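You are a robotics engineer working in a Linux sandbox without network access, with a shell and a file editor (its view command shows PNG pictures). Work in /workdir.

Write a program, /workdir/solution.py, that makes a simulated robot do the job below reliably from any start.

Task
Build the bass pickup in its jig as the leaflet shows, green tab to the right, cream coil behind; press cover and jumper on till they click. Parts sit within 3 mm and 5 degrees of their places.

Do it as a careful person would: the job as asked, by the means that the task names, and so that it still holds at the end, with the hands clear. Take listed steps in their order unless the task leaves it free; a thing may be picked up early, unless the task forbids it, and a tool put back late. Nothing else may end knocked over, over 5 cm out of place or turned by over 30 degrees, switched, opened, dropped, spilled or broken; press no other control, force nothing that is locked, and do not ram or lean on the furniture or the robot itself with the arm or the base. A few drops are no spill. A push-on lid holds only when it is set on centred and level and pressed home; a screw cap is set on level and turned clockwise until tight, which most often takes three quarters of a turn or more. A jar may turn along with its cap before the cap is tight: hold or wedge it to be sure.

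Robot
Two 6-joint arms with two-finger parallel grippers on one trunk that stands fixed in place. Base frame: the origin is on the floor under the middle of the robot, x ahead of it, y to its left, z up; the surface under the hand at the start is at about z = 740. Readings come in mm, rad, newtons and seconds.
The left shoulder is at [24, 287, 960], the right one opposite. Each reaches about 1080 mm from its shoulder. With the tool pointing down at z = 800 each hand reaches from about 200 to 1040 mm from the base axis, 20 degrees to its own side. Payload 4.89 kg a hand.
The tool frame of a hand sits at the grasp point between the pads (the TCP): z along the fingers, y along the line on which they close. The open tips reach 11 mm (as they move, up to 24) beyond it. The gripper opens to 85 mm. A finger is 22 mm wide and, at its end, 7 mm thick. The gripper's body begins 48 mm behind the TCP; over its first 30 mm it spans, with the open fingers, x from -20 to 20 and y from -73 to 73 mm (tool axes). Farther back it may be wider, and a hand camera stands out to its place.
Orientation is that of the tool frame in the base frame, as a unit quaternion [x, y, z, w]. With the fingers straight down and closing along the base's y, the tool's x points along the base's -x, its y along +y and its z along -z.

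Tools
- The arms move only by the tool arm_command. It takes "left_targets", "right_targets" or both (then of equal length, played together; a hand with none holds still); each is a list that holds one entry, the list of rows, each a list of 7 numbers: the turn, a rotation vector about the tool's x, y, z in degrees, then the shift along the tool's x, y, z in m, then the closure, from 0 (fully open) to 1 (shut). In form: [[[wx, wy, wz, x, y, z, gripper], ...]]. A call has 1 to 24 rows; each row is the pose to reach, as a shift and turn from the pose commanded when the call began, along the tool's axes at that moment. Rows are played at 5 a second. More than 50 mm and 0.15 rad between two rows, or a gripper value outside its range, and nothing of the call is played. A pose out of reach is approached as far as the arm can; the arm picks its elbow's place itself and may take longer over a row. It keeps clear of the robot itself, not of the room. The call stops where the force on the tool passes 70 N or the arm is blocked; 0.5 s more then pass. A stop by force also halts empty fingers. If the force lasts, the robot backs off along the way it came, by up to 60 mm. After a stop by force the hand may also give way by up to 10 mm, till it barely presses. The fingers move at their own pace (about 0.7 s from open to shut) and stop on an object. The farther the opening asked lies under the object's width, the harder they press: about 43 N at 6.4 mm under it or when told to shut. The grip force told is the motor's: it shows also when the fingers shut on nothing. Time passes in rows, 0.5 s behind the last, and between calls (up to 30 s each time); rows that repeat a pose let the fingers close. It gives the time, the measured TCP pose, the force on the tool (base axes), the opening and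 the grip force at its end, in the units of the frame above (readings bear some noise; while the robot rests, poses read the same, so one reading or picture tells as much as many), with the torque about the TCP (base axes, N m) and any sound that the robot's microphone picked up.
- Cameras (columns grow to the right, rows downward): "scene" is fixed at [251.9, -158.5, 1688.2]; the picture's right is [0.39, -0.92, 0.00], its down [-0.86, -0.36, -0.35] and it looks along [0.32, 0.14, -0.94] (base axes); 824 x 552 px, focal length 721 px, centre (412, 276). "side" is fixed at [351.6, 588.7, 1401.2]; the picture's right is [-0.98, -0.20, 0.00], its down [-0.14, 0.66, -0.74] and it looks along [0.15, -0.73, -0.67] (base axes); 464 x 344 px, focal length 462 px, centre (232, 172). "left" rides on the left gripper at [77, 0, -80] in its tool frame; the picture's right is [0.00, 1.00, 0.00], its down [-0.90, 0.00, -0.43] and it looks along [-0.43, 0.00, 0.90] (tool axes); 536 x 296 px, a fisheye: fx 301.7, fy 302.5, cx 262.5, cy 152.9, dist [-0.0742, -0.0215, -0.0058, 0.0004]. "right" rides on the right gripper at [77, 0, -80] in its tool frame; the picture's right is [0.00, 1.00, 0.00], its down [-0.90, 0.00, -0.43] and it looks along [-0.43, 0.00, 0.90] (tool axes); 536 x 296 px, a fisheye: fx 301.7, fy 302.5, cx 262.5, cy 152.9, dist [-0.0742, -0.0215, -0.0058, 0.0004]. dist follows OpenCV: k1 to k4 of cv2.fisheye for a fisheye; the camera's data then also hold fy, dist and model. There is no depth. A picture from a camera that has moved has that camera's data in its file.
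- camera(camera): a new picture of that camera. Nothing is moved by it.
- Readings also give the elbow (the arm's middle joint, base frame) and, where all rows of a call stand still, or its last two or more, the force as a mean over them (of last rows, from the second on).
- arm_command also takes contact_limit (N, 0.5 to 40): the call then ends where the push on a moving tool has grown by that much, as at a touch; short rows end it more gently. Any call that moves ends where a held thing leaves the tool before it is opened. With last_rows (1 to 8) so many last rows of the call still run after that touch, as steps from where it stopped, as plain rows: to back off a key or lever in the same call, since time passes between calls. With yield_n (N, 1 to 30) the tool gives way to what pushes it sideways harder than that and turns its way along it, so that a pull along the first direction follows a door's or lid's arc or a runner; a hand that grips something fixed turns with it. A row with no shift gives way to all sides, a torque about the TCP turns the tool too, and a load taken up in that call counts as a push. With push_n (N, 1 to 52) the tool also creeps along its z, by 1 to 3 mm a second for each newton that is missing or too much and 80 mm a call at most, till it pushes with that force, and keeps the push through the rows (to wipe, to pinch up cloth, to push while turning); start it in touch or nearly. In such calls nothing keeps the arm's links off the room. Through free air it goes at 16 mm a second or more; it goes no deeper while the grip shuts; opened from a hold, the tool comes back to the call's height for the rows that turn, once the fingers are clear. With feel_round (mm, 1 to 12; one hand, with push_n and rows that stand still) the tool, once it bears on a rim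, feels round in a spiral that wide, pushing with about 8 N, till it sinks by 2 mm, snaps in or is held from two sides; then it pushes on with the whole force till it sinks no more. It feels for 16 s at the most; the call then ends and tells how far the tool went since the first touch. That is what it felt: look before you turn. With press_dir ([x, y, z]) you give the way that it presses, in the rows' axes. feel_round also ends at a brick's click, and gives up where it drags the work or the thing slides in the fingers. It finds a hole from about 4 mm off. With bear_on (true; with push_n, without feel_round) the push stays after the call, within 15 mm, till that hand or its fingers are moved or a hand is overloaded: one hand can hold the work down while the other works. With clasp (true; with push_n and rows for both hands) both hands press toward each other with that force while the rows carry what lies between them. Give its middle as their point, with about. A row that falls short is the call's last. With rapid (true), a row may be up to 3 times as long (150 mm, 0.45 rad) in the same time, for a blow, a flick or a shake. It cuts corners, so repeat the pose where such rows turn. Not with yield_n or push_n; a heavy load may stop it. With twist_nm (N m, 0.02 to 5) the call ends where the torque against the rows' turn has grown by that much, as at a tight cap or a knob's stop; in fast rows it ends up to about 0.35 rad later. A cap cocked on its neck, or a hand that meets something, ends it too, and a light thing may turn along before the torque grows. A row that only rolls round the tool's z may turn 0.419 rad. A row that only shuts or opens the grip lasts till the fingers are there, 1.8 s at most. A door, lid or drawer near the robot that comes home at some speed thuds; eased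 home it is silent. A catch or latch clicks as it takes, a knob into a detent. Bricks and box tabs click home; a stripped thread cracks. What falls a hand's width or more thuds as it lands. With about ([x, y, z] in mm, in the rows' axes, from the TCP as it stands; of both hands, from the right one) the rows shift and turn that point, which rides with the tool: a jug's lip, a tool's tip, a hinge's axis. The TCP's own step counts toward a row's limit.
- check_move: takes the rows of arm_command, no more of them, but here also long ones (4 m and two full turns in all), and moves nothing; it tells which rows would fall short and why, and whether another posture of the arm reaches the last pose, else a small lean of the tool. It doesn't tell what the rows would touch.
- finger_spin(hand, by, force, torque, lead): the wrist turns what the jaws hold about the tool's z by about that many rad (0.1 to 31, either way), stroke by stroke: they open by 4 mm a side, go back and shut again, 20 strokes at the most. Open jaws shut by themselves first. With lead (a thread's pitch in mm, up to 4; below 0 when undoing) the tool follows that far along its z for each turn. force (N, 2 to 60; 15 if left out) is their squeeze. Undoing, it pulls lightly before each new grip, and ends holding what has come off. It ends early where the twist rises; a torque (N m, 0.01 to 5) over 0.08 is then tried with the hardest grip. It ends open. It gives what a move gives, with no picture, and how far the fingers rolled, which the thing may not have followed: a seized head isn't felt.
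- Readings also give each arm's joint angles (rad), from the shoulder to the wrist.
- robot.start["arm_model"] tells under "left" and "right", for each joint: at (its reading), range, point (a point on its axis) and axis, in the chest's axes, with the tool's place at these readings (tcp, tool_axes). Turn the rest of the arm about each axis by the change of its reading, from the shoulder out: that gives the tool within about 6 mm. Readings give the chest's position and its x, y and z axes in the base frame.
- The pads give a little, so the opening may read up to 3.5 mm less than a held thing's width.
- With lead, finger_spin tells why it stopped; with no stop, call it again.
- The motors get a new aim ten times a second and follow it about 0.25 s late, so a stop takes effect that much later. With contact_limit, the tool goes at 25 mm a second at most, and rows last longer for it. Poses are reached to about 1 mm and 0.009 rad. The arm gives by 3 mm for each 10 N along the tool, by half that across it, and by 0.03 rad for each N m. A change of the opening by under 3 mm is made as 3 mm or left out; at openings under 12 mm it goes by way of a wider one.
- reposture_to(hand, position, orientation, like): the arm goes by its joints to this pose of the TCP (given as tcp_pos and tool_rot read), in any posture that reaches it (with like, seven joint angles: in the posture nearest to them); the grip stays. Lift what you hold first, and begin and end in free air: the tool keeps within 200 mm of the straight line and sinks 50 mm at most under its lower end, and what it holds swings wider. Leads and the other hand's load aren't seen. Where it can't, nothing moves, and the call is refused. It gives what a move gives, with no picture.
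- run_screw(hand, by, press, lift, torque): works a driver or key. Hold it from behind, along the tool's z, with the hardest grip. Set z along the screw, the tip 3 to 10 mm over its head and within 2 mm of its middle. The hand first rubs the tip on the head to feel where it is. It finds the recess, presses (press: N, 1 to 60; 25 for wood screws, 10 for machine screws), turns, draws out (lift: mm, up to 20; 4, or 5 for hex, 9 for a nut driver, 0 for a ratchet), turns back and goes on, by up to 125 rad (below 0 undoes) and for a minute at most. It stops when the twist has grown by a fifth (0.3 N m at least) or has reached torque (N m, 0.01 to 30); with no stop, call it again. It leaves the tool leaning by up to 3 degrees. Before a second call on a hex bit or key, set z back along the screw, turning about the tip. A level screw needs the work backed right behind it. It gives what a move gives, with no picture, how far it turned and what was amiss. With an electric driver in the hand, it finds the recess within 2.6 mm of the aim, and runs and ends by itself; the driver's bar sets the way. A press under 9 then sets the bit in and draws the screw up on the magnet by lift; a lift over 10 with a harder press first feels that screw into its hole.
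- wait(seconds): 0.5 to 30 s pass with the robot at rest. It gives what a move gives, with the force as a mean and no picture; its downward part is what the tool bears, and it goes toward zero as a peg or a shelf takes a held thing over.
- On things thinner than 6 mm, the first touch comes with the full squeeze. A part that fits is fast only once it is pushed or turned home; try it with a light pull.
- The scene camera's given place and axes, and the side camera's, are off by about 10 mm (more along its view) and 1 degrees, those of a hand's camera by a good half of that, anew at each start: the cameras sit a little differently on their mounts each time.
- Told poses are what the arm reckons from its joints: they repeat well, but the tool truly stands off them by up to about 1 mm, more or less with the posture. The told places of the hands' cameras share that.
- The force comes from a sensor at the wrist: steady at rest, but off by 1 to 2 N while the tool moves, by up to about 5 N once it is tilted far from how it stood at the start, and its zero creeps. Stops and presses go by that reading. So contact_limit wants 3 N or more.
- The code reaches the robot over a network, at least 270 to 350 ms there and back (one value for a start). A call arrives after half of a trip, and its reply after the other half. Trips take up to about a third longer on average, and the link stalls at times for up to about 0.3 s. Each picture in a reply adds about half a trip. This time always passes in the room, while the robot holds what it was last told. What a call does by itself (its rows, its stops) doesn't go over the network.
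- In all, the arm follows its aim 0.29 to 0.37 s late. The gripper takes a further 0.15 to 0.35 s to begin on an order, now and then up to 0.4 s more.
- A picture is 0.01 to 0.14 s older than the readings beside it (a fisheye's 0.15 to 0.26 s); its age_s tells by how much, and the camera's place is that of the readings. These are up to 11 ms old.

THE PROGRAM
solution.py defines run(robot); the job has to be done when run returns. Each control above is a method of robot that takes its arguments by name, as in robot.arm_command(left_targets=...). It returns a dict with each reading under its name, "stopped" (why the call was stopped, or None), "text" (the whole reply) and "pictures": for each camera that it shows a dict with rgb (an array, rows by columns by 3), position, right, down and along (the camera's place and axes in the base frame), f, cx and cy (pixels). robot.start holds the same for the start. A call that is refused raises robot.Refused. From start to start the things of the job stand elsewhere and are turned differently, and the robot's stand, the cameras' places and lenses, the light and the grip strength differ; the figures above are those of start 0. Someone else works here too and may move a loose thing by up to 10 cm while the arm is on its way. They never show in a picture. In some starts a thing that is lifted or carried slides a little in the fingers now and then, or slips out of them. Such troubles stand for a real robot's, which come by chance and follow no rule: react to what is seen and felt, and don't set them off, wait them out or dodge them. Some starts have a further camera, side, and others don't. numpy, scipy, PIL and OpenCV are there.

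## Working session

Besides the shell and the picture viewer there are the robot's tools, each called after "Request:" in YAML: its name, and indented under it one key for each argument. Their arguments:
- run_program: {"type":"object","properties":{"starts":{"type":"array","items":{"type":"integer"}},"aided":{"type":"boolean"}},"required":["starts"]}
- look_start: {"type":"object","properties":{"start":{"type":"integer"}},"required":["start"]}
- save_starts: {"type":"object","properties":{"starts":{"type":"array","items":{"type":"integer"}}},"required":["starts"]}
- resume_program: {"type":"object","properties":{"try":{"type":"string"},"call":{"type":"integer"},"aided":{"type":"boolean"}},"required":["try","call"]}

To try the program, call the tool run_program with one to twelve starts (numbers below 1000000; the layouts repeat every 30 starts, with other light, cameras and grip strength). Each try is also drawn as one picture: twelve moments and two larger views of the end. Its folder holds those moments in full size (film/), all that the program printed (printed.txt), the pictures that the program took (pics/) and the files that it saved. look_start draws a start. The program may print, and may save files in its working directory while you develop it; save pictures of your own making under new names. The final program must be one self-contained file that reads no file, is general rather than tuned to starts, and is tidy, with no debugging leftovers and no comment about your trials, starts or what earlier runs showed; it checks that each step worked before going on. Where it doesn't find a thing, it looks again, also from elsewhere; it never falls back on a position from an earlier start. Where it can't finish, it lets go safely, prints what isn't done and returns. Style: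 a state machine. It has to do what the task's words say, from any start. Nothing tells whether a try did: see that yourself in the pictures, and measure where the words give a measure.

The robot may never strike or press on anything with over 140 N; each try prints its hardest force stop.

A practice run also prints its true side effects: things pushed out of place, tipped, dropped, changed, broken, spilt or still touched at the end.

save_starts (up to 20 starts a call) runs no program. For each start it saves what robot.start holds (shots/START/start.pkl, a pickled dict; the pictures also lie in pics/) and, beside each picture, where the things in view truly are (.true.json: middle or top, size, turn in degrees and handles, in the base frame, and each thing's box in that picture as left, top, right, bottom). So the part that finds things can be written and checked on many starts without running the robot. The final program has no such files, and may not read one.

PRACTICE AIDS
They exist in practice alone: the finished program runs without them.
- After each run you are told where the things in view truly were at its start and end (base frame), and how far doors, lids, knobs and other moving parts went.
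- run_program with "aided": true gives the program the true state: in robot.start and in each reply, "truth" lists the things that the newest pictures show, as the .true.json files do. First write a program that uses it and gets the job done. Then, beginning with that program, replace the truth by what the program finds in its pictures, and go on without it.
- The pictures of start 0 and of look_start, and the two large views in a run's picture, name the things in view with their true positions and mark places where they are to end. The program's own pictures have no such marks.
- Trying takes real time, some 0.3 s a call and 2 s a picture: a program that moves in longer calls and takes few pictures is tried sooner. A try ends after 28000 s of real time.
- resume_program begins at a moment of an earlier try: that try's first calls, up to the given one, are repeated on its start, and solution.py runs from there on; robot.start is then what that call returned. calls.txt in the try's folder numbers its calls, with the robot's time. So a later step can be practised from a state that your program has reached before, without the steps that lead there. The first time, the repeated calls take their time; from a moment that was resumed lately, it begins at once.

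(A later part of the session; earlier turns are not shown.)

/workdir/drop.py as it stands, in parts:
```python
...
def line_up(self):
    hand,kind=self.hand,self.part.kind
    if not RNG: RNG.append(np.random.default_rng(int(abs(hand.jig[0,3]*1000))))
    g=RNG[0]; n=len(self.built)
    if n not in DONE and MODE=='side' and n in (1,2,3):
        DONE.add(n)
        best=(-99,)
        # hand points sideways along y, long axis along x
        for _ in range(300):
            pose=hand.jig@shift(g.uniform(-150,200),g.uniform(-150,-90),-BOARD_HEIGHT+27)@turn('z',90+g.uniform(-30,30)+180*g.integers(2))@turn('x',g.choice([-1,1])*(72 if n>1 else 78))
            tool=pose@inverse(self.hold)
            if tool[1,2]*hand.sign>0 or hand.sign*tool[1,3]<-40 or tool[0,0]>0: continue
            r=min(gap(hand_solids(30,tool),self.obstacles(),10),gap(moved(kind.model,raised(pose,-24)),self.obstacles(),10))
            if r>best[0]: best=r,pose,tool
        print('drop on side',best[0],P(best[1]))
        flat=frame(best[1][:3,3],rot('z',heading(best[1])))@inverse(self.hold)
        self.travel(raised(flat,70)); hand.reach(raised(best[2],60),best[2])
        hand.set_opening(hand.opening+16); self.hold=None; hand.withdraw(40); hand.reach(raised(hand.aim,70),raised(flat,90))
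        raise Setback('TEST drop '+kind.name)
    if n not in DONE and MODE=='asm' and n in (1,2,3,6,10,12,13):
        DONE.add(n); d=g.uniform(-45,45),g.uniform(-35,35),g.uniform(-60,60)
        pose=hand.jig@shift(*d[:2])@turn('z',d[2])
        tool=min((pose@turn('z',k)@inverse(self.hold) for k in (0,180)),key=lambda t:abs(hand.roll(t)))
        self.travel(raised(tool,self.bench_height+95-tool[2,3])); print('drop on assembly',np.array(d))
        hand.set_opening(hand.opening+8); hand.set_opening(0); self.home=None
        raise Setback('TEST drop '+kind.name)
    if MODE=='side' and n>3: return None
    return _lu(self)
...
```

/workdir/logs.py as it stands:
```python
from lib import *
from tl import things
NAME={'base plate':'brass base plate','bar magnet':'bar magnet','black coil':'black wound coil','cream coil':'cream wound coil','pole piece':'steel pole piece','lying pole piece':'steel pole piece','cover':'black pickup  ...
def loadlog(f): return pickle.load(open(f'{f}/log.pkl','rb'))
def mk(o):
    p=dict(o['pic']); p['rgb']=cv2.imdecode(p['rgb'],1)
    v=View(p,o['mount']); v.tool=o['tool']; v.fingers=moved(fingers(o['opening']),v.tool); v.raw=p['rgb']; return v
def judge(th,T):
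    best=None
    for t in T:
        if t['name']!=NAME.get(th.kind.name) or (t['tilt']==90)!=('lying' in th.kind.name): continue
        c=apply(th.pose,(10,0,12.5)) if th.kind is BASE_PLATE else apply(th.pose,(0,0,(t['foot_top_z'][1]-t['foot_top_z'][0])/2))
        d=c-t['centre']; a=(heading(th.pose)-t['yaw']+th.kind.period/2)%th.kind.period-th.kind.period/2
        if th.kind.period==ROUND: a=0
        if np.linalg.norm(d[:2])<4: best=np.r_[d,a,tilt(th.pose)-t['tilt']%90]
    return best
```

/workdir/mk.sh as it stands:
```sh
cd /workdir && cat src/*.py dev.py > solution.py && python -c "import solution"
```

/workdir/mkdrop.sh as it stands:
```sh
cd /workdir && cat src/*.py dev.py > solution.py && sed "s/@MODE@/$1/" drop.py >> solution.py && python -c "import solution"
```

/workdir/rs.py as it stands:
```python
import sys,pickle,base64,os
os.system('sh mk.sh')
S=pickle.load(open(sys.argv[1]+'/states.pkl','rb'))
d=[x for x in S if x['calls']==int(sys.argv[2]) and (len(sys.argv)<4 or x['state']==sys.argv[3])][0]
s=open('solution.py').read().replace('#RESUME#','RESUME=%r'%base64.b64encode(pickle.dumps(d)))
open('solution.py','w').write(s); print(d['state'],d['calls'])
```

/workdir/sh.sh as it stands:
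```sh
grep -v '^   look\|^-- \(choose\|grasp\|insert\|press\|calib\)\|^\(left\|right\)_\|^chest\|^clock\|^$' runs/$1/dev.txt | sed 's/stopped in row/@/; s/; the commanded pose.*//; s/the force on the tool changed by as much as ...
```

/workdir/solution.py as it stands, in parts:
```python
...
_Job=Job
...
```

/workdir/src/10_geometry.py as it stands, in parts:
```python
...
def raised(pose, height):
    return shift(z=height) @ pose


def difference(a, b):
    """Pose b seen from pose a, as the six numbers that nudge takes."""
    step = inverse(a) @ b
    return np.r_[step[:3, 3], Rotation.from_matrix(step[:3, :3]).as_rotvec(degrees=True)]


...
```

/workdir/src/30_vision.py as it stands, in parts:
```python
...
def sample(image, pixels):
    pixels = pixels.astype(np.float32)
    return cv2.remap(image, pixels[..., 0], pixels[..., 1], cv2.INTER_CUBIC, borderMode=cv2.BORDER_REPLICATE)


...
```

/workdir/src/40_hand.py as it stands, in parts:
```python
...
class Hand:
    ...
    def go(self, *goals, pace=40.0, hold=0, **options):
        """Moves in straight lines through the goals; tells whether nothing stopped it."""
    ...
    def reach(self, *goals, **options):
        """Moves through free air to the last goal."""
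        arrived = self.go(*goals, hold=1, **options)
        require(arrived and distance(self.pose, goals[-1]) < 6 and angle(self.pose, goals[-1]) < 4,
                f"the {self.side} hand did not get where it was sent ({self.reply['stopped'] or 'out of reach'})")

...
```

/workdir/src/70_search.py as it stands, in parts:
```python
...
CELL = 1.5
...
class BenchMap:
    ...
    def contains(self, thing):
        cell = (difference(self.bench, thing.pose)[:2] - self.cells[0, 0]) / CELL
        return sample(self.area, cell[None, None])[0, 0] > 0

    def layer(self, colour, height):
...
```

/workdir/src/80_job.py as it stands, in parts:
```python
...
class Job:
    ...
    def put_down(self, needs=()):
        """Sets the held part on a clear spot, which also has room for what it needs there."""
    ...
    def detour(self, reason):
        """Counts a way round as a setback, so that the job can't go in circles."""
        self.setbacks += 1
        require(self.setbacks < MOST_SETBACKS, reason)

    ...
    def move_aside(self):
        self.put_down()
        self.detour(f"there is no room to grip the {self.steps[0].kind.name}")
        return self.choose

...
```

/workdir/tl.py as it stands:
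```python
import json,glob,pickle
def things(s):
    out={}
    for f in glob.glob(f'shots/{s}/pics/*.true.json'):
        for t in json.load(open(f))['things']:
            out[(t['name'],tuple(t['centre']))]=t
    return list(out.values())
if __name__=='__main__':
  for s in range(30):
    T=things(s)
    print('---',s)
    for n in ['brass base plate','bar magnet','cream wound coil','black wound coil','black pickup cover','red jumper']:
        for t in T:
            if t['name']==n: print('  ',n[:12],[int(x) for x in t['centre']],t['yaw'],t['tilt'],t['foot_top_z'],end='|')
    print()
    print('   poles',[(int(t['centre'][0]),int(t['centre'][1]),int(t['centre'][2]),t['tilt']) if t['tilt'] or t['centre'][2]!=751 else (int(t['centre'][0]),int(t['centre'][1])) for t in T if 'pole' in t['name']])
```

Request:
run_program:
  starts: [46,61,62,64]
  aided: true

```text
start 46: the program ran to its end; ended at 448 s after 196 calls; force stops 3, the hardest at 166 N; side effects: bp pole2 is still touched; picture: runs/023_start46/film.png
truly, at the start (base frame, mm): brass base plate middle [557.0, 188.0, 763.0], turned -90.0 degrees; bar magnet middle [491.0, 196.0, 753.0], turned -90.0 degrees; cream wound coil middle [641.0, -132.0, 746.0], turned 114.0 degrees; black wound coil middle [576.0, -184.0, 746.0], turned -99.0 degrees; steel pole piece middle [378.0, 26.0, 751.0], turned -70.0 degrees; steel pole piece middle [505.0, -137.0, 751.0], turned -5.0 degrees; steel pole piece middle [649.0, 84.0, 751.0], turned -142.0 degrees; steel pole piece middle [540.0, -81.0, 751.0], turned -172.0 degrees; steel pole piece middle [450.0, -205.0, 751.0], turned -6.0 degrees; steel pole piece middle [392.0, 201.0, 751.0], turned -164.0 degrees; steel pole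 piece middle [494.0, 124.0, 751.0], turned -5.0 degrees; steel pole piece middle [509.0, -262.0, 751.0], turned -52.0 degrees; black pickup cover middle [644.0, 181.0, 750.0], turned 88.0 degrees; red jumper middle [626.0, -245.0, 746.0], turned 21.0 degrees; blue wax stick middle [507.0, 367.0, 771.0], turned -90.0 degrees; black paste jar middle [561.0, 373.0, 761.0], turned -90.0 degrees
truly, at the end (base frame, mm): brass base plate middle [585.0, 0.0, 766.0], turned -90.0 degrees; bar magnet middle [585.0, 9.0, 759.0], turned -90.0 degrees; cream wound coil middle [597.0, 9.0, 768.0], turned -90.0 degrees; black wound coil middle [574.0, 9.0, 768.0], turned -90.0 degrees; steel pole piece middle [378.0, 26.0, 751.0], turned -70.0 degrees; steel pole piece middle [505.0, -137.0, 751.0], turned -5.0 degrees; steel pole piece middle [649.0, 83.0, 751.0], turned -143.0 degrees; steel pole piece middle [540.0, -81.0, 751.0], turned -172.0 degrees; steel pole piece middle [450.0, -205.0, 751.0], turned -6.0 degrees; steel pole piece middle [392.0, 201.0, 751.0], turned -164.0 degrees; steel pole piece middle [494.0, 124.0, 751.0], turned -5.0 degrees; steel pole piece middle [509.0, -262.0, 751.0], turned -52.0 degrees; black pickup cover middle [644.0, 181.0, 750.0], turned 88.0 degrees; red jumper middle [626.0, -245.0, 746.0], turned 21.0 degrees; pickup leaflet middle [796.0, 10.0, 873.0], turned -90.0 degrees; brass bush middle [411.0, -520.0, 757.0], turned -90.0 degrees
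Setback: the left hand did not get where it was sent (stopped in row 13 (left hand): the force on the tool pas
Setback: the right hand did not get where it was sent (stopped in row 13 (right hand): the force on the tool p
Setback: the right hand did not get where it was sent (stopped in row 12 (right hand): the force on the tool p

start 61: the program ran to its end; ended at 440 s after 195 calls; force stops 2, the hardest at 92 N; side effects: bp pole2 is still touched; picture: runs/023_start61/film.png
truly, at the start (base frame, mm): brass base plate middle [431.0, 208.0, 758.0], turned 96.0 degrees; bar magnet middle [562.0, 196.0, 753.0], turned -84.0 degrees; cream wound coil middle [696.0, -120.0, 746.0], turned -104.0 degrees; black wound coil middle [569.0, -163.0, 746.0], turned -89.0 degrees; steel pole piece middle [592.0, 111.0, 751.0], turned -59.0 degrees; steel pole piece middle [553.0, 18.0, 751.0], turned 69.0 degrees; steel pole piece middle [545.0, -91.0, 751.0], turned -2.0 degrees; steel pole piece middle [534.0, 50.0, 751.0], turned 169.0 degrees; steel pole piece middle [520.0, -9.0, 751.0], turned 94.0 degrees; steel pole piece middle [525.0, 122.0, 751.0], turned 150.0 degrees; steel pole piece middle [658.0, -274.0, 751.0], turned 89.0 degrees; steel pole piece middle [423.0, 75.0, 751.0], turned 25.0 degrees; black pickup cover middle [773.0, 282.0, 750.0], turned 173.0 degrees; red jumper middle [642.0, -144.0, 746.0], turned -89.0 degrees; white polish bottle middle [499.0, 373.0, 788.0], turned -90.0 degrees; blue wax stick middle [557.0, 367.0, 771.0], turned -90.0 degrees
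truly, at the end (base frame, mm): brass base plate middle [635.0, 0.0, 766.0], turned -90.0 degrees; bar magnet middle [635.0, 10.0, 759.0], turned -89.0 degrees; cream wound coil middle [646.0, 10.0, 768.0], turned -90.0 degrees; black wound coil middle [623.0, 10.0, 768.0], turned -90.0 degrees; steel pole piece middle [592.0, 111.0, 751.0], turned -59.0 degrees; steel pole piece middle [553.0, 18.0, 751.0], turned 69.0 degrees; steel pole piece middle [544.0, -91.0, 751.0], turned -2.0 degrees; steel pole piece middle [534.0, 50.0, 751.0], turned 169.0 degrees; steel pole piece middle [520.0, -9.0, 751.0], turned 94.0 degrees; steel pole piece middle [525.0, 122.0, 751.0], turned 150.0 degrees; steel pole piece middle [658.0, -274.0, 751.0], turned 89.0 degrees; steel pole piece middle [423.0, 75.0, 751.0], turned 25.0 degrees; black pickup cover middle [773.0, 282.0, 750.0], turned 173.0 degrees; red jumper middle [642.0, -144.0, 746.0], turned -89.0 degrees; tuner plate middle [561.0, -338.0, 746.0], turned -94.0 degrees; walnut care case middle [447.0, 524.0, 764.0], turned -90.0 degrees
Setback: the left hand did not get where it was sent (stopped in row 13 (left hand): the arm was blocked (fore
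Setback: the right hand did not get where it was sent (stopped in row 13 (right hand): the force on the tool p
Setback: the right hand did not get where it was sent (stopped in row 13 (right hand): the force on the tool p

start 62: the program ran to its end; ended at 508 s after 230 calls; force stops 3, the hardest at 152 N; side effects: bp pole5 is still touched; picture: runs/023_start62/film.png
truly, at the start (base frame, mm): brass base plate middle [542.0, 291.0, 761.0], turned -94.0 degrees; bar magnet middle [491.0, 246.0, 753.0], turned -90.0 degrees; cream wound coil middle [634.0, -118.0, 746.0], turned -77.0 degrees; black wound coil middle [531.0, -93.0, 746.0], turned -109.0 degrees; steel pole piece middle [376.0, 46.0, 751.0], turned 29.0 degrees; steel pole piece middle [373.0, 172.0, 751.0], turned 50.0 degrees; steel pole piece middle [670.0, 22.0, 751.0], turned 172.0 degrees; steel pole piece middle [661.0, 54.0, 751.0], turned 28.0 degrees; steel pole piece middle [558.0, -169.0, 751.0], turned 91.0 degrees; steel pole piece middle [459.0, -19.0, 751.0], turned -119.0 degrees; steel pole piece middle [578.0, -74.0, 751.0], turned 60.0 degrees; steel pole piece middle [550.0, 152.0, 751.0], turned -155.0 degrees; black pickup cover middle [642.0, 214.0, 750.0], turned -97.0 degrees; red jumper middle [655.0, -45.0, 746.0], turned -83.0 degrees; tuner plate middle [623.0, -291.0, 746.0], turned -85.0 degrees; black paste jar middle [561.0, 423.0, 761.0], turned -90.0 degrees
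truly, at the end (base frame, mm): brass base plate middle [585.0, 50.0, 766.0], turned -90.0 degrees; bar magnet middle [586.0, 60.0, 759.0], turned -90.0 degrees; cream wound coil middle [596.0, 60.0, 768.0], turned -90.0 degrees; black wound coil middle [575.0, 60.0, 768.0], turned -90.0 degrees; steel pole piece middle [376.0, 46.0, 751.0], turned 29.0 degrees; steel pole piece middle [373.0, 172.0, 751.0], turned 50.0 degrees; steel pole piece middle [670.0, 22.0, 751.0], turned 172.0 degrees; steel pole piece middle [661.0, 54.0, 751.0], turned 28.0 degrees; steel pole piece middle [558.0, -169.0, 751.0], turned 91.0 degrees; steel pole piece middle [458.0, -19.0, 751.0], turned -119.0 degrees; steel pole piece middle [578.0, -74.0, 751.0], turned 60.0 degrees; steel pole piece middle [550.0, 152.0, 751.0], turned -155.0 degrees; black pickup cover middle [642.0, 214.0, 750.0], turned -97.0 degrees; red jumper middle [655.0, -45.0, 746.0], turned -83.0 degrees; white polish bottle middle [449.0, 423.0, 788.0], turned -90.0 degrees; brass slide middle [387.0, 417.0, 769.0], turned -90.0 degrees
Setback: the left hand did not get where it was sent (stopped in row 13 (left hand): the force on the tool pas
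Setback: the right hand did not get where it was sent (stopped in row 13 (right hand): the force on the tool p
Setback: the right hand did not get where it was sent (stopped in row 12 (right hand): the force on the tool p
Setback: the cream coil is not between the fingers

start 64: the program ran to its end; ended at 525 s after 230 calls; force stops 2, the hardest at 130 N; side effects: bp pole5 is still touched; picture: runs/023_start64/film.png
truly, at the start (base frame, mm): brass base plate middle [507.0, 31.0, 759.0], turned -83.0 degrees; bar magnet middle [553.0, 249.0, 753.0], turned -100.0 degrees; cream wound coil middle [681.0, -97.0, 746.0], turned 103.0 degrees; black wound coil middle [574.0, -146.0, 746.0], turned -91.0 degrees; steel pole piece middle [539.0, 174.0, 751.0], turned -125.0 degrees; steel pole piece middle [528.0, -158.0, 751.0], turned 106.0 degrees; steel pole piece middle [702.0, 312.0, 751.0], turned 122.0 degrees; steel pole piece middle [410.0, -75.0, 751.0], turned 176.0 degrees; steel pole piece middle [618.0, -34.0, 751.0], turned -130.0 degrees; steel pole piece middle [571.0, 171.0, 751.0], turned -155.0 degrees; steel pole piece middle [724.0, 84.0, 751.0], turned 109.0 degrees; steel pole piece middle [597.0, -73.0, 751.0], turned -39.0 degrees; black pickup cover middle [703.0, 240.0, 750.0], turned -91.0 degrees; red jumper middle [510.0, -76.0, 746.0], turned -33.0 degrees; blue wax stick middle [557.0, 417.0, 771.0], turned -90.0 degrees; black paste jar middle [611.0, 423.0, 761.0], turned -90.0 degrees
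truly, at the end (base frame, mm): brass base plate middle [635.0, 50.0, 766.0], turned -90.0 degrees; bar magnet middle [635.0, 59.0, 759.0], turned 89.0 degrees; cream wound coil middle [646.0, 59.0, 768.0], turned 90.0 degrees; black wound coil middle [624.0, 59.0, 768.0], turned -90.0 degrees; steel pole piece middle [539.0, 174.0, 751.0], turned -125.0 degrees; steel pole piece middle [528.0, -158.0, 751.0], turned 106.0 degrees; steel pole piece middle [702.0, 312.0, 751.0], turned 122.0 degrees; steel pole piece middle [410.0, -75.0, 751.0], turned 176.0 degrees; steel pole piece middle [618.0, -34.0, 751.0], turned -130.0 degrees; steel pole piece middle [571.0, 171.0, 751.0], turned -155.0 degrees; steel pole piece middle [724.0, 84.0, 751.0], turned 109.0 degrees; steel pole piece middle [597.0, -73.0, 751.0], turned -39.0 degrees; black pickup cover middle [703.0, 240.0, 750.0], turned -91.0 degrees; red jumper middle [510.0, -76.0, 746.0], turned -33.0 degrees; blue wax stick middle [557.0, 417.0, 771.0], turned -90.0 degrees; black paste jar middle [611.0, 423.0, 761.0], turned -90.0 degrees
Setback: the left hand did not get where it was sent (stopped in row 12 (left hand): the arm was blocked (fore
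Setback: the fingers met something on their way to the black coil
Setback: the right hand did not get where it was sent (stopped in row 12 (right hand): the force on the tool p
Setback: the right hand did not get where it was sent (stopped in row 13 (right hand): the force on the tool p
```

```bash
cd /workdir; grep -h "Setback" runs/023_start61/dev.txt runs/023_start64/dev.txt| head -5 | cut -c1-260; python3 - <<'E'
p='/workdir/drop.py'; s=open(p).read()
s=s.replace("if tool[1,2]*hand.sign>0 or hand.sign*tool[1,3]<-40 or tool[0,0]>0: continue","if tool[1,2]*hand.sign<0 or abs(hand.sign*tool[1,3]-60)>90 or tool[0,0]>0: continue")
s=s.replace("(72 if n>1 else 78)","(68 if n>1 else 75)").replace("g.uniform(-30,30)+180","g.uniform(-15,15)+180")
s=s.replace("hand.reach(raised(best[2],60),best[2])","hand.reach(raised(flat,130),raised(best[2],130)); hand.go(best[2],pace=5,contact_limit=6); print('at',hand.pose[2,3]-best[2][2,3],hand.reply['stopped'])")
s=s.replace("hand.reach(raised(hand.aim,70),raised(flat,90))","hand.reach(raised(hand.aim,100),raised(flat,130))")
open(p,'w').write(s)
E
sh mkdrop.sh side
```

```text
Setback: the left hand did not get where it was sent (stopped in row 13 (left hand): the arm was blocked (forearm on something outside); the commanded pose is now the measured one)
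Setback: the right hand did not get where it was sent (stopped in row 13 (right hand): the force on the tool passed its limit at 92 N (the readings are from after the stop); the commanded pose is now the measured one)
Setback: the right hand did not get where it was sent (stopped in row 13 (right hand): the force on the tool passed its limit at 72 N (the readings are from after the stop); the commanded pose is now the measured one)
Setback: the left hand did not get where it was sent (stopped in row 12 (left hand): the arm was blocked (forearm on something outside); the commanded pose is now the measured one)
Setback: the fingers met something on their way to the black coil
```

Request:
run_program:
  starts: [46,62]
  aided: true

```text
start 46: the program ran to its end; ended at 608 s after 275 calls; force stops 0; side effects: bp pole7 is still touched; picture: runs/024_start46/film.png
truly, at the start (base frame, mm): brass base plate middle [557.0, 188.0, 763.0], turned -90.0 degrees; bar magnet middle [491.0, 196.0, 753.0], turned -90.0 degrees; cream wound coil middle [641.0, -132.0, 746.0], turned 114.0 degrees; black wound coil middle [576.0, -184.0, 746.0], turned -99.0 degrees; steel pole piece middle [378.0, 26.0, 751.0], turned -70.0 degrees; steel pole piece middle [505.0, -137.0, 751.0], turned -5.0 degrees; steel pole piece middle [649.0, 84.0, 751.0], turned -142.0 degrees; steel pole piece middle [540.0, -81.0, 751.0], turned -172.0 degrees; steel pole piece middle [450.0, -205.0, 751.0], turned -6.0 degrees; steel pole piece middle [392.0, 201.0, 751.0], turned -164.0 degrees; steel pole piece middle [494.0, 124.0, 751.0], turned -5.0 degrees; steel pole piece middle [509.0, -262.0, 751.0], turned -52.0 degrees; black pickup cover middle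 [644.0, 181.0, 750.0], turned 88.0 degrees; red jumper middle [626.0, -245.0, 746.0], turned 21.0 degrees; blue wax stick middle [507.0, 367.0, 771.0], turned -90.0 degrees; black paste jar middle [561.0, 373.0, 761.0], turned -90.0 degrees
truly, at the end (base frame, mm): brass base plate middle [585.0, 0.0, 766.0], turned -90.0 degrees; bar magnet middle [585.0, 11.0, 759.0], turned -90.0 degrees; cream wound coil middle [596.0, 10.0, 768.0], turned 90.0 degrees; black wound coil middle [573.0, 10.0, 768.0], turned 90.0 degrees; steel pole piece middle [378.0, 26.0, 751.0], turned -70.0 degrees; steel pole piece middle [487.0, -169.0, 745.0], turned -169.0 degrees; steel pole piece middle [649.0, 84.0, 751.0], turned -142.0 degrees; steel pole piece middle [540.0, -81.0, 751.0], turned -172.0 degrees; steel pole piece middle [450.0, -205.0, 751.0], turned -6.0 degrees; steel pole piece middle [392.0, 201.0, 751.0], turned -164.0 degrees; steel pole piece middle [494.0, 135.0, 751.0], turned -62.0 degrees; steel pole piece middle [509.0, -262.0, 751.0], turned -52.0 degrees; black pickup cover middle [644.0, 181.0, 750.0], turned 88.0 degrees; red jumper middle [626.0, -245.0, 746.0], turned 21.0 degrees; tuner plate middle [511.0, -338.0, 746.0], turned -94.0 degrees; tuner plate middle [623.0, -342.0, 746.0], turned -85.0 degrees
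Setback: TEST drop bar magnet
Setback: TEST drop black coil
Setback: TEST drop cream coil

start 62: the program ran to its end; ended at 598 s after 275 calls; force stops 0; side effects: bp pole4 is still touched; picture: runs/024_start62/film.png
truly, at the start (base frame, mm): brass base plate middle [542.0, 291.0, 761.0], turned -94.0 degrees; bar magnet middle [491.0, 246.0, 753.0], turned -90.0 degrees; cream wound coil middle [634.0, -118.0, 746.0], turned -77.0 degrees; black wound coil middle [531.0, -93.0, 746.0], turned -109.0 degrees; steel pole piece middle [376.0, 46.0, 751.0], turned 29.0 degrees; steel pole piece middle [373.0, 172.0, 751.0], turned 50.0 degrees; steel pole piece middle [670.0, 22.0, 751.0], turned 172.0 degrees; steel pole piece middle [661.0, 54.0, 751.0], turned 28.0 degrees; steel pole piece middle [558.0, -169.0, 751.0], turned 91.0 degrees; steel pole piece middle [459.0, -19.0, 751.0], turned -119.0 degrees; steel pole piece middle [578.0, -74.0, 751.0], turned 60.0 degrees; steel pole piece middle [550.0, 152.0, 751.0], turned -155.0 degrees; black pickup cover middle [642.0, 214.0, 750.0], turned -97.0 degrees; red jumper middle [655.0, -45.0, 746.0], turned -83.0 degrees; tuner plate middle [623.0, -291.0, 746.0], turned -85.0 degrees; black paste jar middle [561.0, 423.0, 761.0], turned -90.0 degrees
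truly, at the end (base frame, mm): brass base plate middle [585.0, 50.0, 766.0], turned -90.0 degrees; bar magnet middle [586.0, 60.0, 759.0], turned 90.0 degrees; cream wound coil middle [597.0, 60.0, 768.0], turned -90.0 degrees; black wound coil middle [575.0, 60.0, 768.0], turned 90.0 degrees; steel pole piece middle [376.0, 46.0, 751.0], turned 29.0 degrees; steel pole piece middle [373.0, 172.0, 751.0], turned 50.0 degrees; steel pole piece middle [670.0, 22.0, 751.0], turned 172.0 degrees; steel pole piece middle [661.0, 54.0, 751.0], turned 28.0 degrees; steel pole piece middle [558.0, -169.0, 751.0], turned 91.0 degrees; steel pole piece middle [459.0, -19.0, 751.0], turned -119.0 degrees; steel pole piece middle [578.0, -74.0, 751.0], turned 60.0 degrees; steel pole piece middle [550.0, 152.0, 751.0], turned -155.0 degrees; black pickup cover middle [642.0, 214.0, 750.0], turned -97.0 degrees; red jumper middle [655.0, -45.0, 746.0], turned -83.0 degrees; tuner plate middle [511.0, -288.0, 746.0], turned -94.0 degrees; tuner plate middle [623.0, -291.0, 746.0], turned -85.0 degrees
Setback: TEST drop bar magnet
Setback: TEST drop black coil
Setback: TEST drop cream coil
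```

```bash
cd /workdir; for s in 46 62; do grep -A200 "drop on side" runs/024_start$s/dev.txt | grep "^drop\|^at\|^found\|^refine\|topple\|Detour\|^grip" | cut -c1-130 | head -24; done; cat > t39.py <<'E'
from logs import *
for f in sys.argv[1:]:
    L=loadlog(f); prev={}
    for i,o in enumerate(L):
        if o['tags'][0]!='survey': continue
        for t in o['truth'] or []:
            if t['name'] in('bar magnet','black wound coil','cream wound coil','black pickup cover','red jumper') or t['tilt']:
                r=(tuple(t['centre']),t['yaw'],t['tilt'])
                if r not in prev and prev and i>30 : print(f[-8:],i,t['name'],r)
                prev[r]=1
E
python3 t39.py runs/024_*
```

```text
drop on side 2.38 [489.62  78.25 766.57  -6.27  74.98]
at 11.38 stopped in row 3 (left hand): the force on the tool changed by as much as was asked; the commanded pose now lies on the r
found lying 0.76, bar m 0.63, cover 0.61, cream 0.60, black 0.50, pole  0.80, pole  0.78, pole  0.78, pole  0.76, pole  0.76, pole
refine bar magnet [ 0.19  0.23 -0.11 -0.   -0.   -0.24] 0.92
grip 11.70
refine black coil [ 0.99  0.08  0.07 -0.   -0.   -0.06] 0.85
grip 21.10
drop on side 7.27 [ 489.68 -116.73  766.77   -6.21   68.02]
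at 0.15 None
found lying 0.72, cream 0.61, cover 0.57, black 0.49, pole  0.81, pole  0.80, pole  0.78, pole  0.75, pole  0.66, pole  0.52, pole
refine black coil [ 0.57 -0.77 -0.04 -0.   -0.    0.06] 0.79
grip 21.10
refine cream coil [ 0.92  0.24 -0.12 -0.    0.   -0.07] 0.89
grip 21.10
drop on side 9.50 [ 493.53 -134.66  766.77    7.51   68.02]
at -0.05 None
found lying 0.74, cover 0.59, cream 0.53, pole  0.78, pole  0.77, pole  0.76, pole  0.75, pole  0.62, lying 0.59, pole  0.57, pole
refine cream coil [ 0.44  0.36 -0.39  0.   -0.   -0.05] 0.91
grip 21.10
refine pole piece [ 1.12  0.14  0.1   0.   -0.    0.  ] 0.81
grip 9.20
drop on side 1.35 [488.01  39.4  767.11  -1.87  74.98]
at 10.82 stopped in row 3 (left hand): the force on the tool changed by as much as was asked; the commanded pose now lies on the r
found lying 0.74, cover 0.68, bar m 0.66, cream 0.64, black 0.53, pole  0.78, pole  0.77, pole  0.77, pole  0.73, pole  0.70, pole
refine bar magnet [ 0.58 -0.08  0.71 -0.    0.   -0.18] 0.96
grip 11.60
refine black coil [ 0.13  0.51  0.2  -0.   -0.   -0.09] 0.89
grip 21.20
drop on side 9.38 [ 494.17 -139.35  766.77   -7.97   68.01]
at -0.16 None
found lying 0.69, cover 0.66, cream 0.59, black 0.53, pole  0.79, pole  0.78, pole  0.77, pole  0.76, pole  0.76, pole  0.72, pole
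refine black coil [ 0.29 -0.18 -0.39  0.    0.   -0.01] 0.86
grip 21.20
refine cream coil [ 0.44  0.25 -0.18  0.   -0.    0.07] 0.91
grip 21.20
drop on side 1.85 [491.28 -86.97 766.76   5.79  68.01]
at 0.11 None
found lying 0.71, cover 0.66, cream 0.55, pole  0.77, pole  0.75, pole  0.74, pole  0.73, pole  0.73, pole  0.73, pole  0.70, pole
refine cream coil [ 0.06 -0.05 -0.39  0.   -0.   -0.05] 0.93
grip 21.20
refine pole piece [ 0.27 -0.16 -0.39  0.    0.    0.  ] 0.87
grip 9.60
_start46 32 bar magnet ((493.0, 119.0, 742.0), -7.0, 0)
_start46 50 bar magnet ((585.0, 11.0, 759.0), -90.0, 0)
_start46 50 black wound coil ((490.0, -118.0, 746.0), 164.0, 0)
_start46 50 steel pole piece ((487.0, -169.0, 745.0), -169.0, 90)
_start46 68 cream wound coil ((493.0, -131.0, 746.0), 8.0, 0)
_start46 68 black wound coil ((573.0, 10.0, 768.0), 90.0, 0)
_start62 32 bar magnet ((489.0, 67.0, 742.0), -1.0, 180)
_start62 50 bar magnet ((585.0, 60.0, 759.0), 90.0, 180)
_start62 50 black wound coil ((495.0, -140.0, 746.0), 173.0, 0)
_start62 68 bar magnet ((586.0, 60.0, 759.0), 90.0, 180)
_start62 68 cream wound coil ((491.0, -87.0, 746.0), -174.0, 0)
_start62 68 black wound coil ((575.0, 60.0, 768.0), 90.0, 0)
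```

```bash
cd /workdir; python3 rs.py runs/018_start10 112 survey; cat >> solution.py <<'E'
_ch=_Job.choose
def choose(self):
    return None if len(self.built)>2 else _ch(self)
_Job.choose=choose
E
```

```text
survey 112
```

Request:
resume_program:
  try: "018_start10"
  call: 112
  aided: true

```text
start 10: the program ran to its end; ended at 356 s after 58 calls; force stops 0; side effects: none; picture: runs/025_start10/film.png
truly, at the start (base frame, mm): brass base plate middle [670.0, 283.0, 758.0], turned -93.0 degrees; bar magnet middle [619.0, 195.0, 753.0], turned -91.0 degrees; cream wound coil middle [765.0, -113.0, 746.0], turned -85.0 degrees; black wound coil middle [677.0, -172.0, 746.0], turned -91.0 degrees; steel pole piece middle [568.0, -91.0, 751.0], turned -94.0 degrees; steel pole piece middle [632.0, -132.0, 751.0], turned 49.0 degrees; steel pole piece middle [634.0, -7.0, 751.0], turned 163.0 degrees; steel pole piece middle [769.0, -8.0, 751.0], turned -43.0 degrees; steel pole piece middle [586.0, 24.0, 751.0], turned -23.0 degrees; steel pole piece middle [465.0, 59.0, 751.0], turned 58.0 degrees; steel pole piece middle [590.0, -11.0, 751.0], turned -34.0 degrees; steel pole piece middle [678.0, -245.0, 751.0], turned 28.0 degrees; black pickup cover middle [753.0, 166.0, 750.0], turned 92.0 degrees; red jumper middle [768.0, 86.0, 746.0], turned -5.0 degrees; white polish bottle middle [549.0, 373.0, 788.0], turned -90.0 degrees; blue wax stick middle [607.0, 367.0, 771.0], turned -90.0 degrees
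truly, at the end (base frame, mm): brass base plate middle [685.0, 0.0, 766.0], turned -90.0 degrees; bar magnet middle [685.0, 10.0, 759.0], turned -90.0 degrees; cream wound coil middle [765.0, -113.0, 746.0], turned -85.0 degrees; black wound coil middle [674.0, 9.0, 768.0], turned -90.0 degrees; steel pole piece middle [568.0, -91.0, 751.0], turned -94.0 degrees; steel pole piece middle [632.0, -132.0, 751.0], turned 49.0 degrees; steel pole piece middle [634.0, -7.0, 751.0], turned 163.0 degrees; steel pole piece middle [769.0, -8.0, 751.0], turned -43.0 degrees; steel pole piece middle [586.0, 24.0, 751.0], turned -23.0 degrees; steel pole piece middle [465.0, 59.0, 751.0], turned 58.0 degrees; steel pole piece middle [590.0, -11.0, 751.0], turned -34.0 degrees; steel pole piece middle [678.0, -245.0, 751.0], turned 28.0 degrees; black pickup cover middle [753.0, 166.0, 750.0], turned 92.0 degrees; red jumper middle [768.0, 86.0, 746.0], turned -5.0 degrees; pickup leaflet middle [897.0, 10.0, 873.0], turned -90.0 degrees; brass bush middle [511.0, -520.0, 757.0], turned -90.0 degrees
Detour there is no room to grip the black coil
```

```bash
cd /workdir; sh sh.sh 025_start10 150; (python3 t12.py runs/019_* runs/018_* > v/t12_after.txt 2>&1; cut -c1-200 v/t12_after.txt)
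```

```text
-- survey black coil right call 112 t 228
found lying 0.67, cover 0.65, cream 0.57, black| 0.28, pole  0.79, pole  0.78, pole  0.76, pole  0.75, pole  0.75, pole  0.72, pole  0.72, pole  0.69
-- approach black coil on its side right call 138 t 286
refine black coil on its side [ 0.2  -0.52 -0.33  0.   -0.    0.15] 0.54
grip 12.00
-- topple black coil on its side right call 145 t 301
-- move_aside black coil right call 145 t 301
Detour there is no room to grip the black coil
-- approach black coil left call 150 t 318
refine black coil [-0.35  1.47  0.44  0.    0.02  0.19] 0.86
grip 21.20
-- line_up black coil left call 157 t 333
_hold [-0.28  0.16  0.17 -0.03 -0.17 -0.24] 0.63
_hold [-0.04  0.03  0.08  0.02 -0.03  0.02] 0.68
stack [ 0.3   0.32  0.02  0.   -0.   -0.22] 0.77
down 0.26 [-0.03  0.23 -0.26  0.26 -0.11 -0.01] [-2.  -0.4  4.6] None
touch  -0.01 [-1.1 -0.7  1.1] False
019_start30 fx3 n=14 low bar magne 0.38 |
019_start31 fx3 n=14 low bar magne 0.29 |
019_start32 fx3 n=14 low bar magne 0.40 |
019_start33 fx3 n=14 low bar magne 0.22 |
019_start36 fx3 n=14 low bar magne 0.29 |
019_start42 fx3 n=14 low bar magne 0.32 | bar magne| 0.18[-190 2 -23]
019_start53 fx3 n=14 low bar magne 0.45 |
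019_start55 fx3 n=14 low bar magne 0.37 |
019_start57 fx3 n=14 low bar magne 0.38 |
019_start58 fx3 n=14 low bar magne 0.34 |
019_start59 fx3 n=14 low bar magne 0.30 |
018_start10 fx3 n=14 low bar magne 0.42 |
018_start13 fx3 n=14 low bar magne 0.29 |
018_start14 fx3 n=14 low bar magne 0.37 | bar magne| 0.19[-189 2 -22]
018_start15 fx3 n=14 low bar magne 0.38 | bar magne| 0.18[-183 2 -23]
018_start18 fx3 n=14 low bar magne 0.37 |
018_start20 fx3 n=14 low bar magne 0.34 |
018_start21 fx3 n=14 low bar magne 0.37 | bar magne| 0.18[-182 2 -23]
018_start22 fx3 n=14 low bar magne 0.31 | bar magne| 0.15[-183 1 -22]
018_start4 fx3 n=14 low bar magne 0.37 |
018_start5 fx3 n=14 low bar magne 0.42 |
018_start7 fx3 n=14 low bar magne 0.25 | bar magne| 0.17[-190 1 -21]
018_start9 fx3 n=14 low bar magne 0.28 | bar magne| 0.23[-183 1 -22]
```

```bash
cd /workdir; cat > ed.py <<'E'
def sub(p,*pairs):
    p='/workdir/'+p; s=open(p).read()
    for a,b in pairs:
        assert s.count(a)==1,(p,a,s.count(a))
        s=s.replace(a,b)
    open(p,'w').write(s)
E
python3 - <<'E'
from ed import sub
sub('src/70_search.py',('''        cell = (difference(self.bench, thing.pose)[:2] - self.cells[0, 0]) / CELL
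        return sample(self.area, cell[None, None])[0, 0] > 0
''','''        place = difference(self.bench, thing.pose)[:3]
        return place[2] > -5 and sample(self.area, (place[None, None, :2] - self.cells[0, 0]) / CELL)[0, 0] > 0
'''))
sub('src/80_job.py',('''        self.put_down()
        self.detour(f"there is no room to grip the {self.steps[0].kind.name}")
''','''        self.put_down()
        self.detour(f"the {self.steps[0].kind.name} can't be gripped as it is to be fitted")
'''))
E
sh mkdrop.sh asm
```

```text
(no output)
```

Request:
run_program:
  starts: [57,61,62,64]
  aided: true

```text
start 57: the program ran to its end; ended at 650 s after 302 calls; force stops 0; side effects: none; picture: runs/026_start57/film.png
truly, at the start (base frame, mm): brass base plate middle [552.0, 194.0, 763.0], turned -89.0 degrees; bar magnet middle [491.0, 196.0, 753.0], turned -90.0 degrees; cream wound coil middle [664.0, -189.0, 746.0], turned -81.0 degrees; black wound coil middle [596.0, -152.0, 746.0], turned -88.0 degrees; steel pole piece middle [570.0, -96.0, 745.0], turned 4.0 degrees; steel pole piece middle [659.0, -112.0, 751.0], turned -62.0 degrees; steel pole piece middle [475.0, -45.0, 751.0], turned -54.0 degrees; steel pole piece middle [506.0, -155.0, 751.0], turned 162.0 degrees; steel pole piece middle [352.0, -103.0, 751.0], turned -154.0 degrees; steel pole piece middle [518.0, -94.0, 751.0], turned 140.0 degrees; steel pole piece middle [379.0, -74.0, 751.0], turned 37.0 degrees; steel pole piece middle [554.0, -120.0, 751.0], turned -61.0 degrees; black pickup cover middle [640.0, 201.0, 750.0], turned -94.0 degrees; red jumper middle [440.0, -214.0, 746.0], turned -63.0 degrees; blue wax stick middle [507.0, 367.0, 771.0], turned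 -90.0 degrees; white polish bottle middle [449.0, 373.0, 788.0], turned -90.0 degrees
truly, at the end (base frame, mm): brass base plate middle [585.0, 0.0, 766.0], turned -90.0 degrees; bar magnet middle [645.0, 33.0, 742.0], turned 79.0 degrees; cream wound coil middle [664.0, -189.0, 746.0], turned -81.0 degrees; black wound coil middle [596.0, -152.0, 746.0], turned -88.0 degrees; steel pole piece middle [570.0, -96.0, 745.0], turned 4.0 degrees; steel pole piece middle [659.0, -112.0, 751.0], turned -62.0 degrees; steel pole piece middle [475.0, -45.0, 751.0], turned -54.0 degrees; steel pole piece middle [506.0, -155.0, 751.0], turned 162.0 degrees; steel pole piece middle [352.0, -103.0, 751.0], turned -154.0 degrees; steel pole piece middle [518.0, -94.0, 751.0], turned 140.0 degrees; steel pole piece middle [379.0, -74.0, 751.0], turned 37.0 degrees; steel pole piece middle [554.0, -120.0, 751.0], turned -61.0 degrees; black pickup cover middle [640.0, 201.0, 750.0], turned -94.0 degrees; red jumper middle [440.0, -214.0, 746.0], turned -63.0 degrees; brass bush middle [411.0, -520.0, 757.0], turned -90.0 degrees; brass bush middle [411.0, -470.0, 757.0], turned -90.0 degrees
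Setback: there is no room to grip the bar magnet
Setback: there is no room to grip the bar magnet
Setback: there is no room to grip the bar magnet
Setback: there is no room to grip the bar magnet
Setback: there is no room to grip the bar magnet
Setback: there is no room to grip the bar magnet
Setback: there is no room to grip the bar magnet
Not done: bar magnet, black coil, cream coil, pole piece, pole piece, pole piece, pole piece, pole piece, pole

start 61: the program ran to its end; ended at 1872 s after 870 calls; force stops 0; side effects: none; picture: runs/026_start61/film.png
truly, at the start (base frame, mm): brass base plate middle [431.0, 208.0, 758.0], turned 96.0 degrees; bar magnet middle [562.0, 196.0, 753.0], turned -84.0 degrees; cream wound coil middle [696.0, -120.0, 746.0], turned -104.0 degrees; black wound coil middle [569.0, -163.0, 746.0], turned -89.0 degrees; steel pole piece middle [592.0, 111.0, 751.0], turned -59.0 degrees; steel pole piece middle [553.0, 18.0, 751.0], turned 69.0 degrees; steel pole piece middle [545.0, -91.0, 751.0], turned -2.0 degrees; steel pole piece middle [534.0, 50.0, 751.0], turned 169.0 degrees; steel pole piece middle [520.0, -9.0, 751.0], turned 94.0 degrees; steel pole piece middle [525.0, 122.0, 751.0], turned 150.0 degrees; steel pole piece middle [658.0, -274.0, 751.0], turned 89.0 degrees; steel pole piece middle [423.0, 75.0, 751.0], turned 25.0 degrees; black pickup cover middle [773.0, 282.0, 750.0], turned 173.0 degrees; red jumper middle [642.0, -144.0, 746.0], turned -89.0 degrees; white polish bottle middle [499.0, 373.0, 788.0], turned -90.0 degrees; blue wax stick middle [557.0, 367.0, 771.0], turned -90.0 degrees
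truly, at the end (base frame, mm): brass base plate middle [635.0, 0.0, 766.0], turned -90.0 degrees; bar magnet middle [635.0, 11.0, 759.0], turned 90.0 degrees; cream wound coil middle [646.0, 11.0, 768.0], turned -90.0 degrees; black wound coil middle [625.0, 11.0, 768.0], turned 90.0 degrees; steel pole piece middle [625.0, 1.0, 768.0], turned -60.0 degrees; steel pole piece middle [646.0, 2.0, 768.0], turned -120.0 degrees; steel pole piece middle [625.0, 20.0, 768.0], turned -23.0 degrees; steel pole piece middle [624.0, -18.0, 768.0], turned 179.0 degrees; steel pole piece middle [647.0, -18.0, 768.0], turned -77.0 degrees; steel pole piece middle [646.0, 39.0, 768.0], turned 166.0 degrees; steel pole piece middle [624.0, 39.0, 768.0], turned 90.0 degrees; steel pole piece middle [646.0, 20.0, 768.0], turned -118.0 degrees; black pickup cover middle [635.0, 10.0, 767.0], turned 90.0 degrees; red jumper middle [635.0, -50.0, 765.0], turned -90.0 degrees; brass bush middle [461.0, -520.0, 757.0], turned -90.0 degrees; brass bush middle [461.0, -470.0, 757.0], turned -90.0 degrees
Setback: TEST drop pole piece
Setback: TEST drop cover
Detour the cover can't be gripped as it is to be fitted
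Setback: the lying jumper is not at its place
Setback: TEST drop jumper
Detour the jumper can't be gripped as it is to be fitted
Detour the jumper rests on a narrow face
The pickup is built.

start 62: the program ran to its end; ended at 1546 s after 772 calls; force stops 0; side effects: none; picture: runs/026_start62/film.png
truly, at the start (base frame, mm): brass base plate middle [542.0, 291.0, 761.0], turned -94.0 degrees; bar magnet middle [491.0, 246.0, 753.0], turned -90.0 degrees; cream wound coil middle [634.0, -118.0, 746.0], turned -77.0 degrees; black wound coil middle [531.0, -93.0, 746.0], turned -109.0 degrees; steel pole piece middle [376.0, 46.0, 751.0], turned 29.0 degrees; steel pole piece middle [373.0, 172.0, 751.0], turned 50.0 degrees; steel pole piece middle [670.0, 22.0, 751.0], turned 172.0 degrees; steel pole piece middle [661.0, 54.0, 751.0], turned 28.0 degrees; steel pole piece middle [558.0, -169.0, 751.0], turned 91.0 degrees; steel pole piece middle [459.0, -19.0, 751.0], turned -119.0 degrees; steel pole piece middle [578.0, -74.0, 751.0], turned 60.0 degrees; steel pole piece middle [550.0, 152.0, 751.0], turned -155.0 degrees; black pickup cover middle [642.0, 214.0, 750.0], turned -97.0 degrees; red jumper middle [655.0, -45.0, 746.0], turned -83.0 degrees; tuner plate middle [623.0, -291.0, 746.0], turned -85.0 degrees; black paste jar middle [561.0, 423.0, 761.0], turned -90.0 degrees
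truly, at the end (base frame, mm): brass base plate middle [585.0, 50.0, 766.0], turned -90.0 degrees; bar magnet middle [586.0, 60.0, 759.0], turned -90.0 degrees; cream wound coil middle [597.0, 60.0, 768.0], turned -90.0 degrees; black wound coil middle [575.0, 59.0, 768.0], turned -90.0 degrees; steel pole piece middle [575.0, 69.0, 768.0], turned 61.0 degrees; steel pole piece middle [596.0, 32.0, 768.0], turned -86.0 degrees; steel pole piece middle [597.0, 69.0, 768.0], turned 179.0 degrees; steel pole piece middle [597.0, 51.0, 768.0], turned 127.0 degrees; steel pole piece middle [575.0, 31.0, 768.0], turned 80.0 degrees; steel pole piece middle [575.0, 50.0, 768.0], turned -150.0 degrees; steel pole piece middle [597.0, 89.0, 768.0], turned 44.0 degrees; steel pole piece middle [575.0, 88.0, 768.0], turned -147.0 degrees; black pickup cover middle [670.0, 48.0, 750.0], turned -91.0 degrees; red jumper middle [655.0, -45.0, 746.0], turned -83.0 degrees; white polish bottle middle [449.0, 423.0, 788.0], turned -90.0 degrees; brass slide middle [387.0, 417.0, 769.0], turned -90.0 degrees
Setback: there is no room to grip the cover
Setback: no cover is in view
Setback: there is no room to grip the cover
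Setback: there is no room to grip the cover
Setback: no cover is in view
Setback: there is no room to grip the cover
Setback: there is no room to grip the cover
Not done: cover, jumper

start 64: the program ran to its end; ended at 683 s after 302 calls; force stops 0; side effects: none; picture: runs/026_start64/film.png
truly, at the start (base frame, mm): brass base plate middle [507.0, 31.0, 759.0], turned -83.0 degrees; bar magnet middle [553.0, 249.0, 753.0], turned -100.0 degrees; cream wound coil middle [681.0, -97.0, 746.0], turned 103.0 degrees; black wound coil middle [574.0, -146.0, 746.0], turned -91.0 degrees; steel pole piece middle [539.0, 174.0, 751.0], turned -125.0 degrees; steel pole piece middle [528.0, -158.0, 751.0], turned 106.0 degrees; steel pole piece middle [702.0, 312.0, 751.0], turned 122.0 degrees; steel pole piece middle [410.0, -75.0, 751.0], turned 176.0 degrees; steel pole piece middle [618.0, -34.0, 751.0], turned -130.0 degrees; steel pole piece middle [571.0, 171.0, 751.0], turned -155.0 degrees; steel pole piece middle [724.0, 84.0, 751.0], turned 109.0 degrees; steel pole piece middle [597.0, -73.0, 751.0], turned -39.0 degrees; black pickup cover middle [703.0, 240.0, 750.0], turned -91.0 degrees; red jumper middle [510.0, -76.0, 746.0], turned -33.0 degrees; blue wax stick middle [557.0, 417.0, 771.0], turned -90.0 degrees; black paste jar middle [611.0, 423.0, 761.0], turned -90.0 degrees
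truly, at the end (base frame, mm): brass base plate middle [635.0, 50.0, 766.0], turned -90.0 degrees; bar magnet middle [570.0, 43.0, 742.0], turned -81.0 degrees; cream wound coil middle [681.0, -97.0, 746.0], turned 103.0 degrees; black wound coil middle [574.0, -146.0, 746.0], turned -91.0 degrees; steel pole piece middle [539.0, 174.0, 751.0], turned -125.0 degrees; steel pole piece middle [528.0, -158.0, 751.0], turned 106.0 degrees; steel pole piece middle [702.0, 312.0, 751.0], turned 122.0 degrees; steel pole piece middle [410.0, -75.0, 751.0], turned 176.0 degrees; steel pole piece middle [618.0, -34.0, 751.0], turned -130.0 degrees; steel pole piece middle [571.0, 171.0, 751.0], turned -155.0 degrees; steel pole piece middle [724.0, 84.0, 751.0], turned 109.0 degrees; steel pole piece middle [597.0, -73.0, 751.0], turned -39.0 degrees; black pickup cover middle [703.0, 240.0, 750.0], turned -91.0 degrees; red jumper middle [510.0, -76.0, 746.0], turned -33.0 degrees; brass slide middle [437.0, 417.0, 769.0], turned -90.0 degrees; amber oil bottle middle [301.0, 417.0, 779.0], turned -90.0 degrees
Setback: there is no room to grip the bar magnet
Setback: there is no room to grip the bar magnet
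Setback: there is no room to grip the bar magnet
Setback: there is no room to grip the bar magnet
Setback: there is no room to grip the bar magnet
Setback: there is no room to grip the bar magnet
Setback: there is no room to grip the bar magnet
Not done: bar magnet, black coil, cream coil, pole piece, pole piece, pole piece, pole piece, pole piece, pole
```

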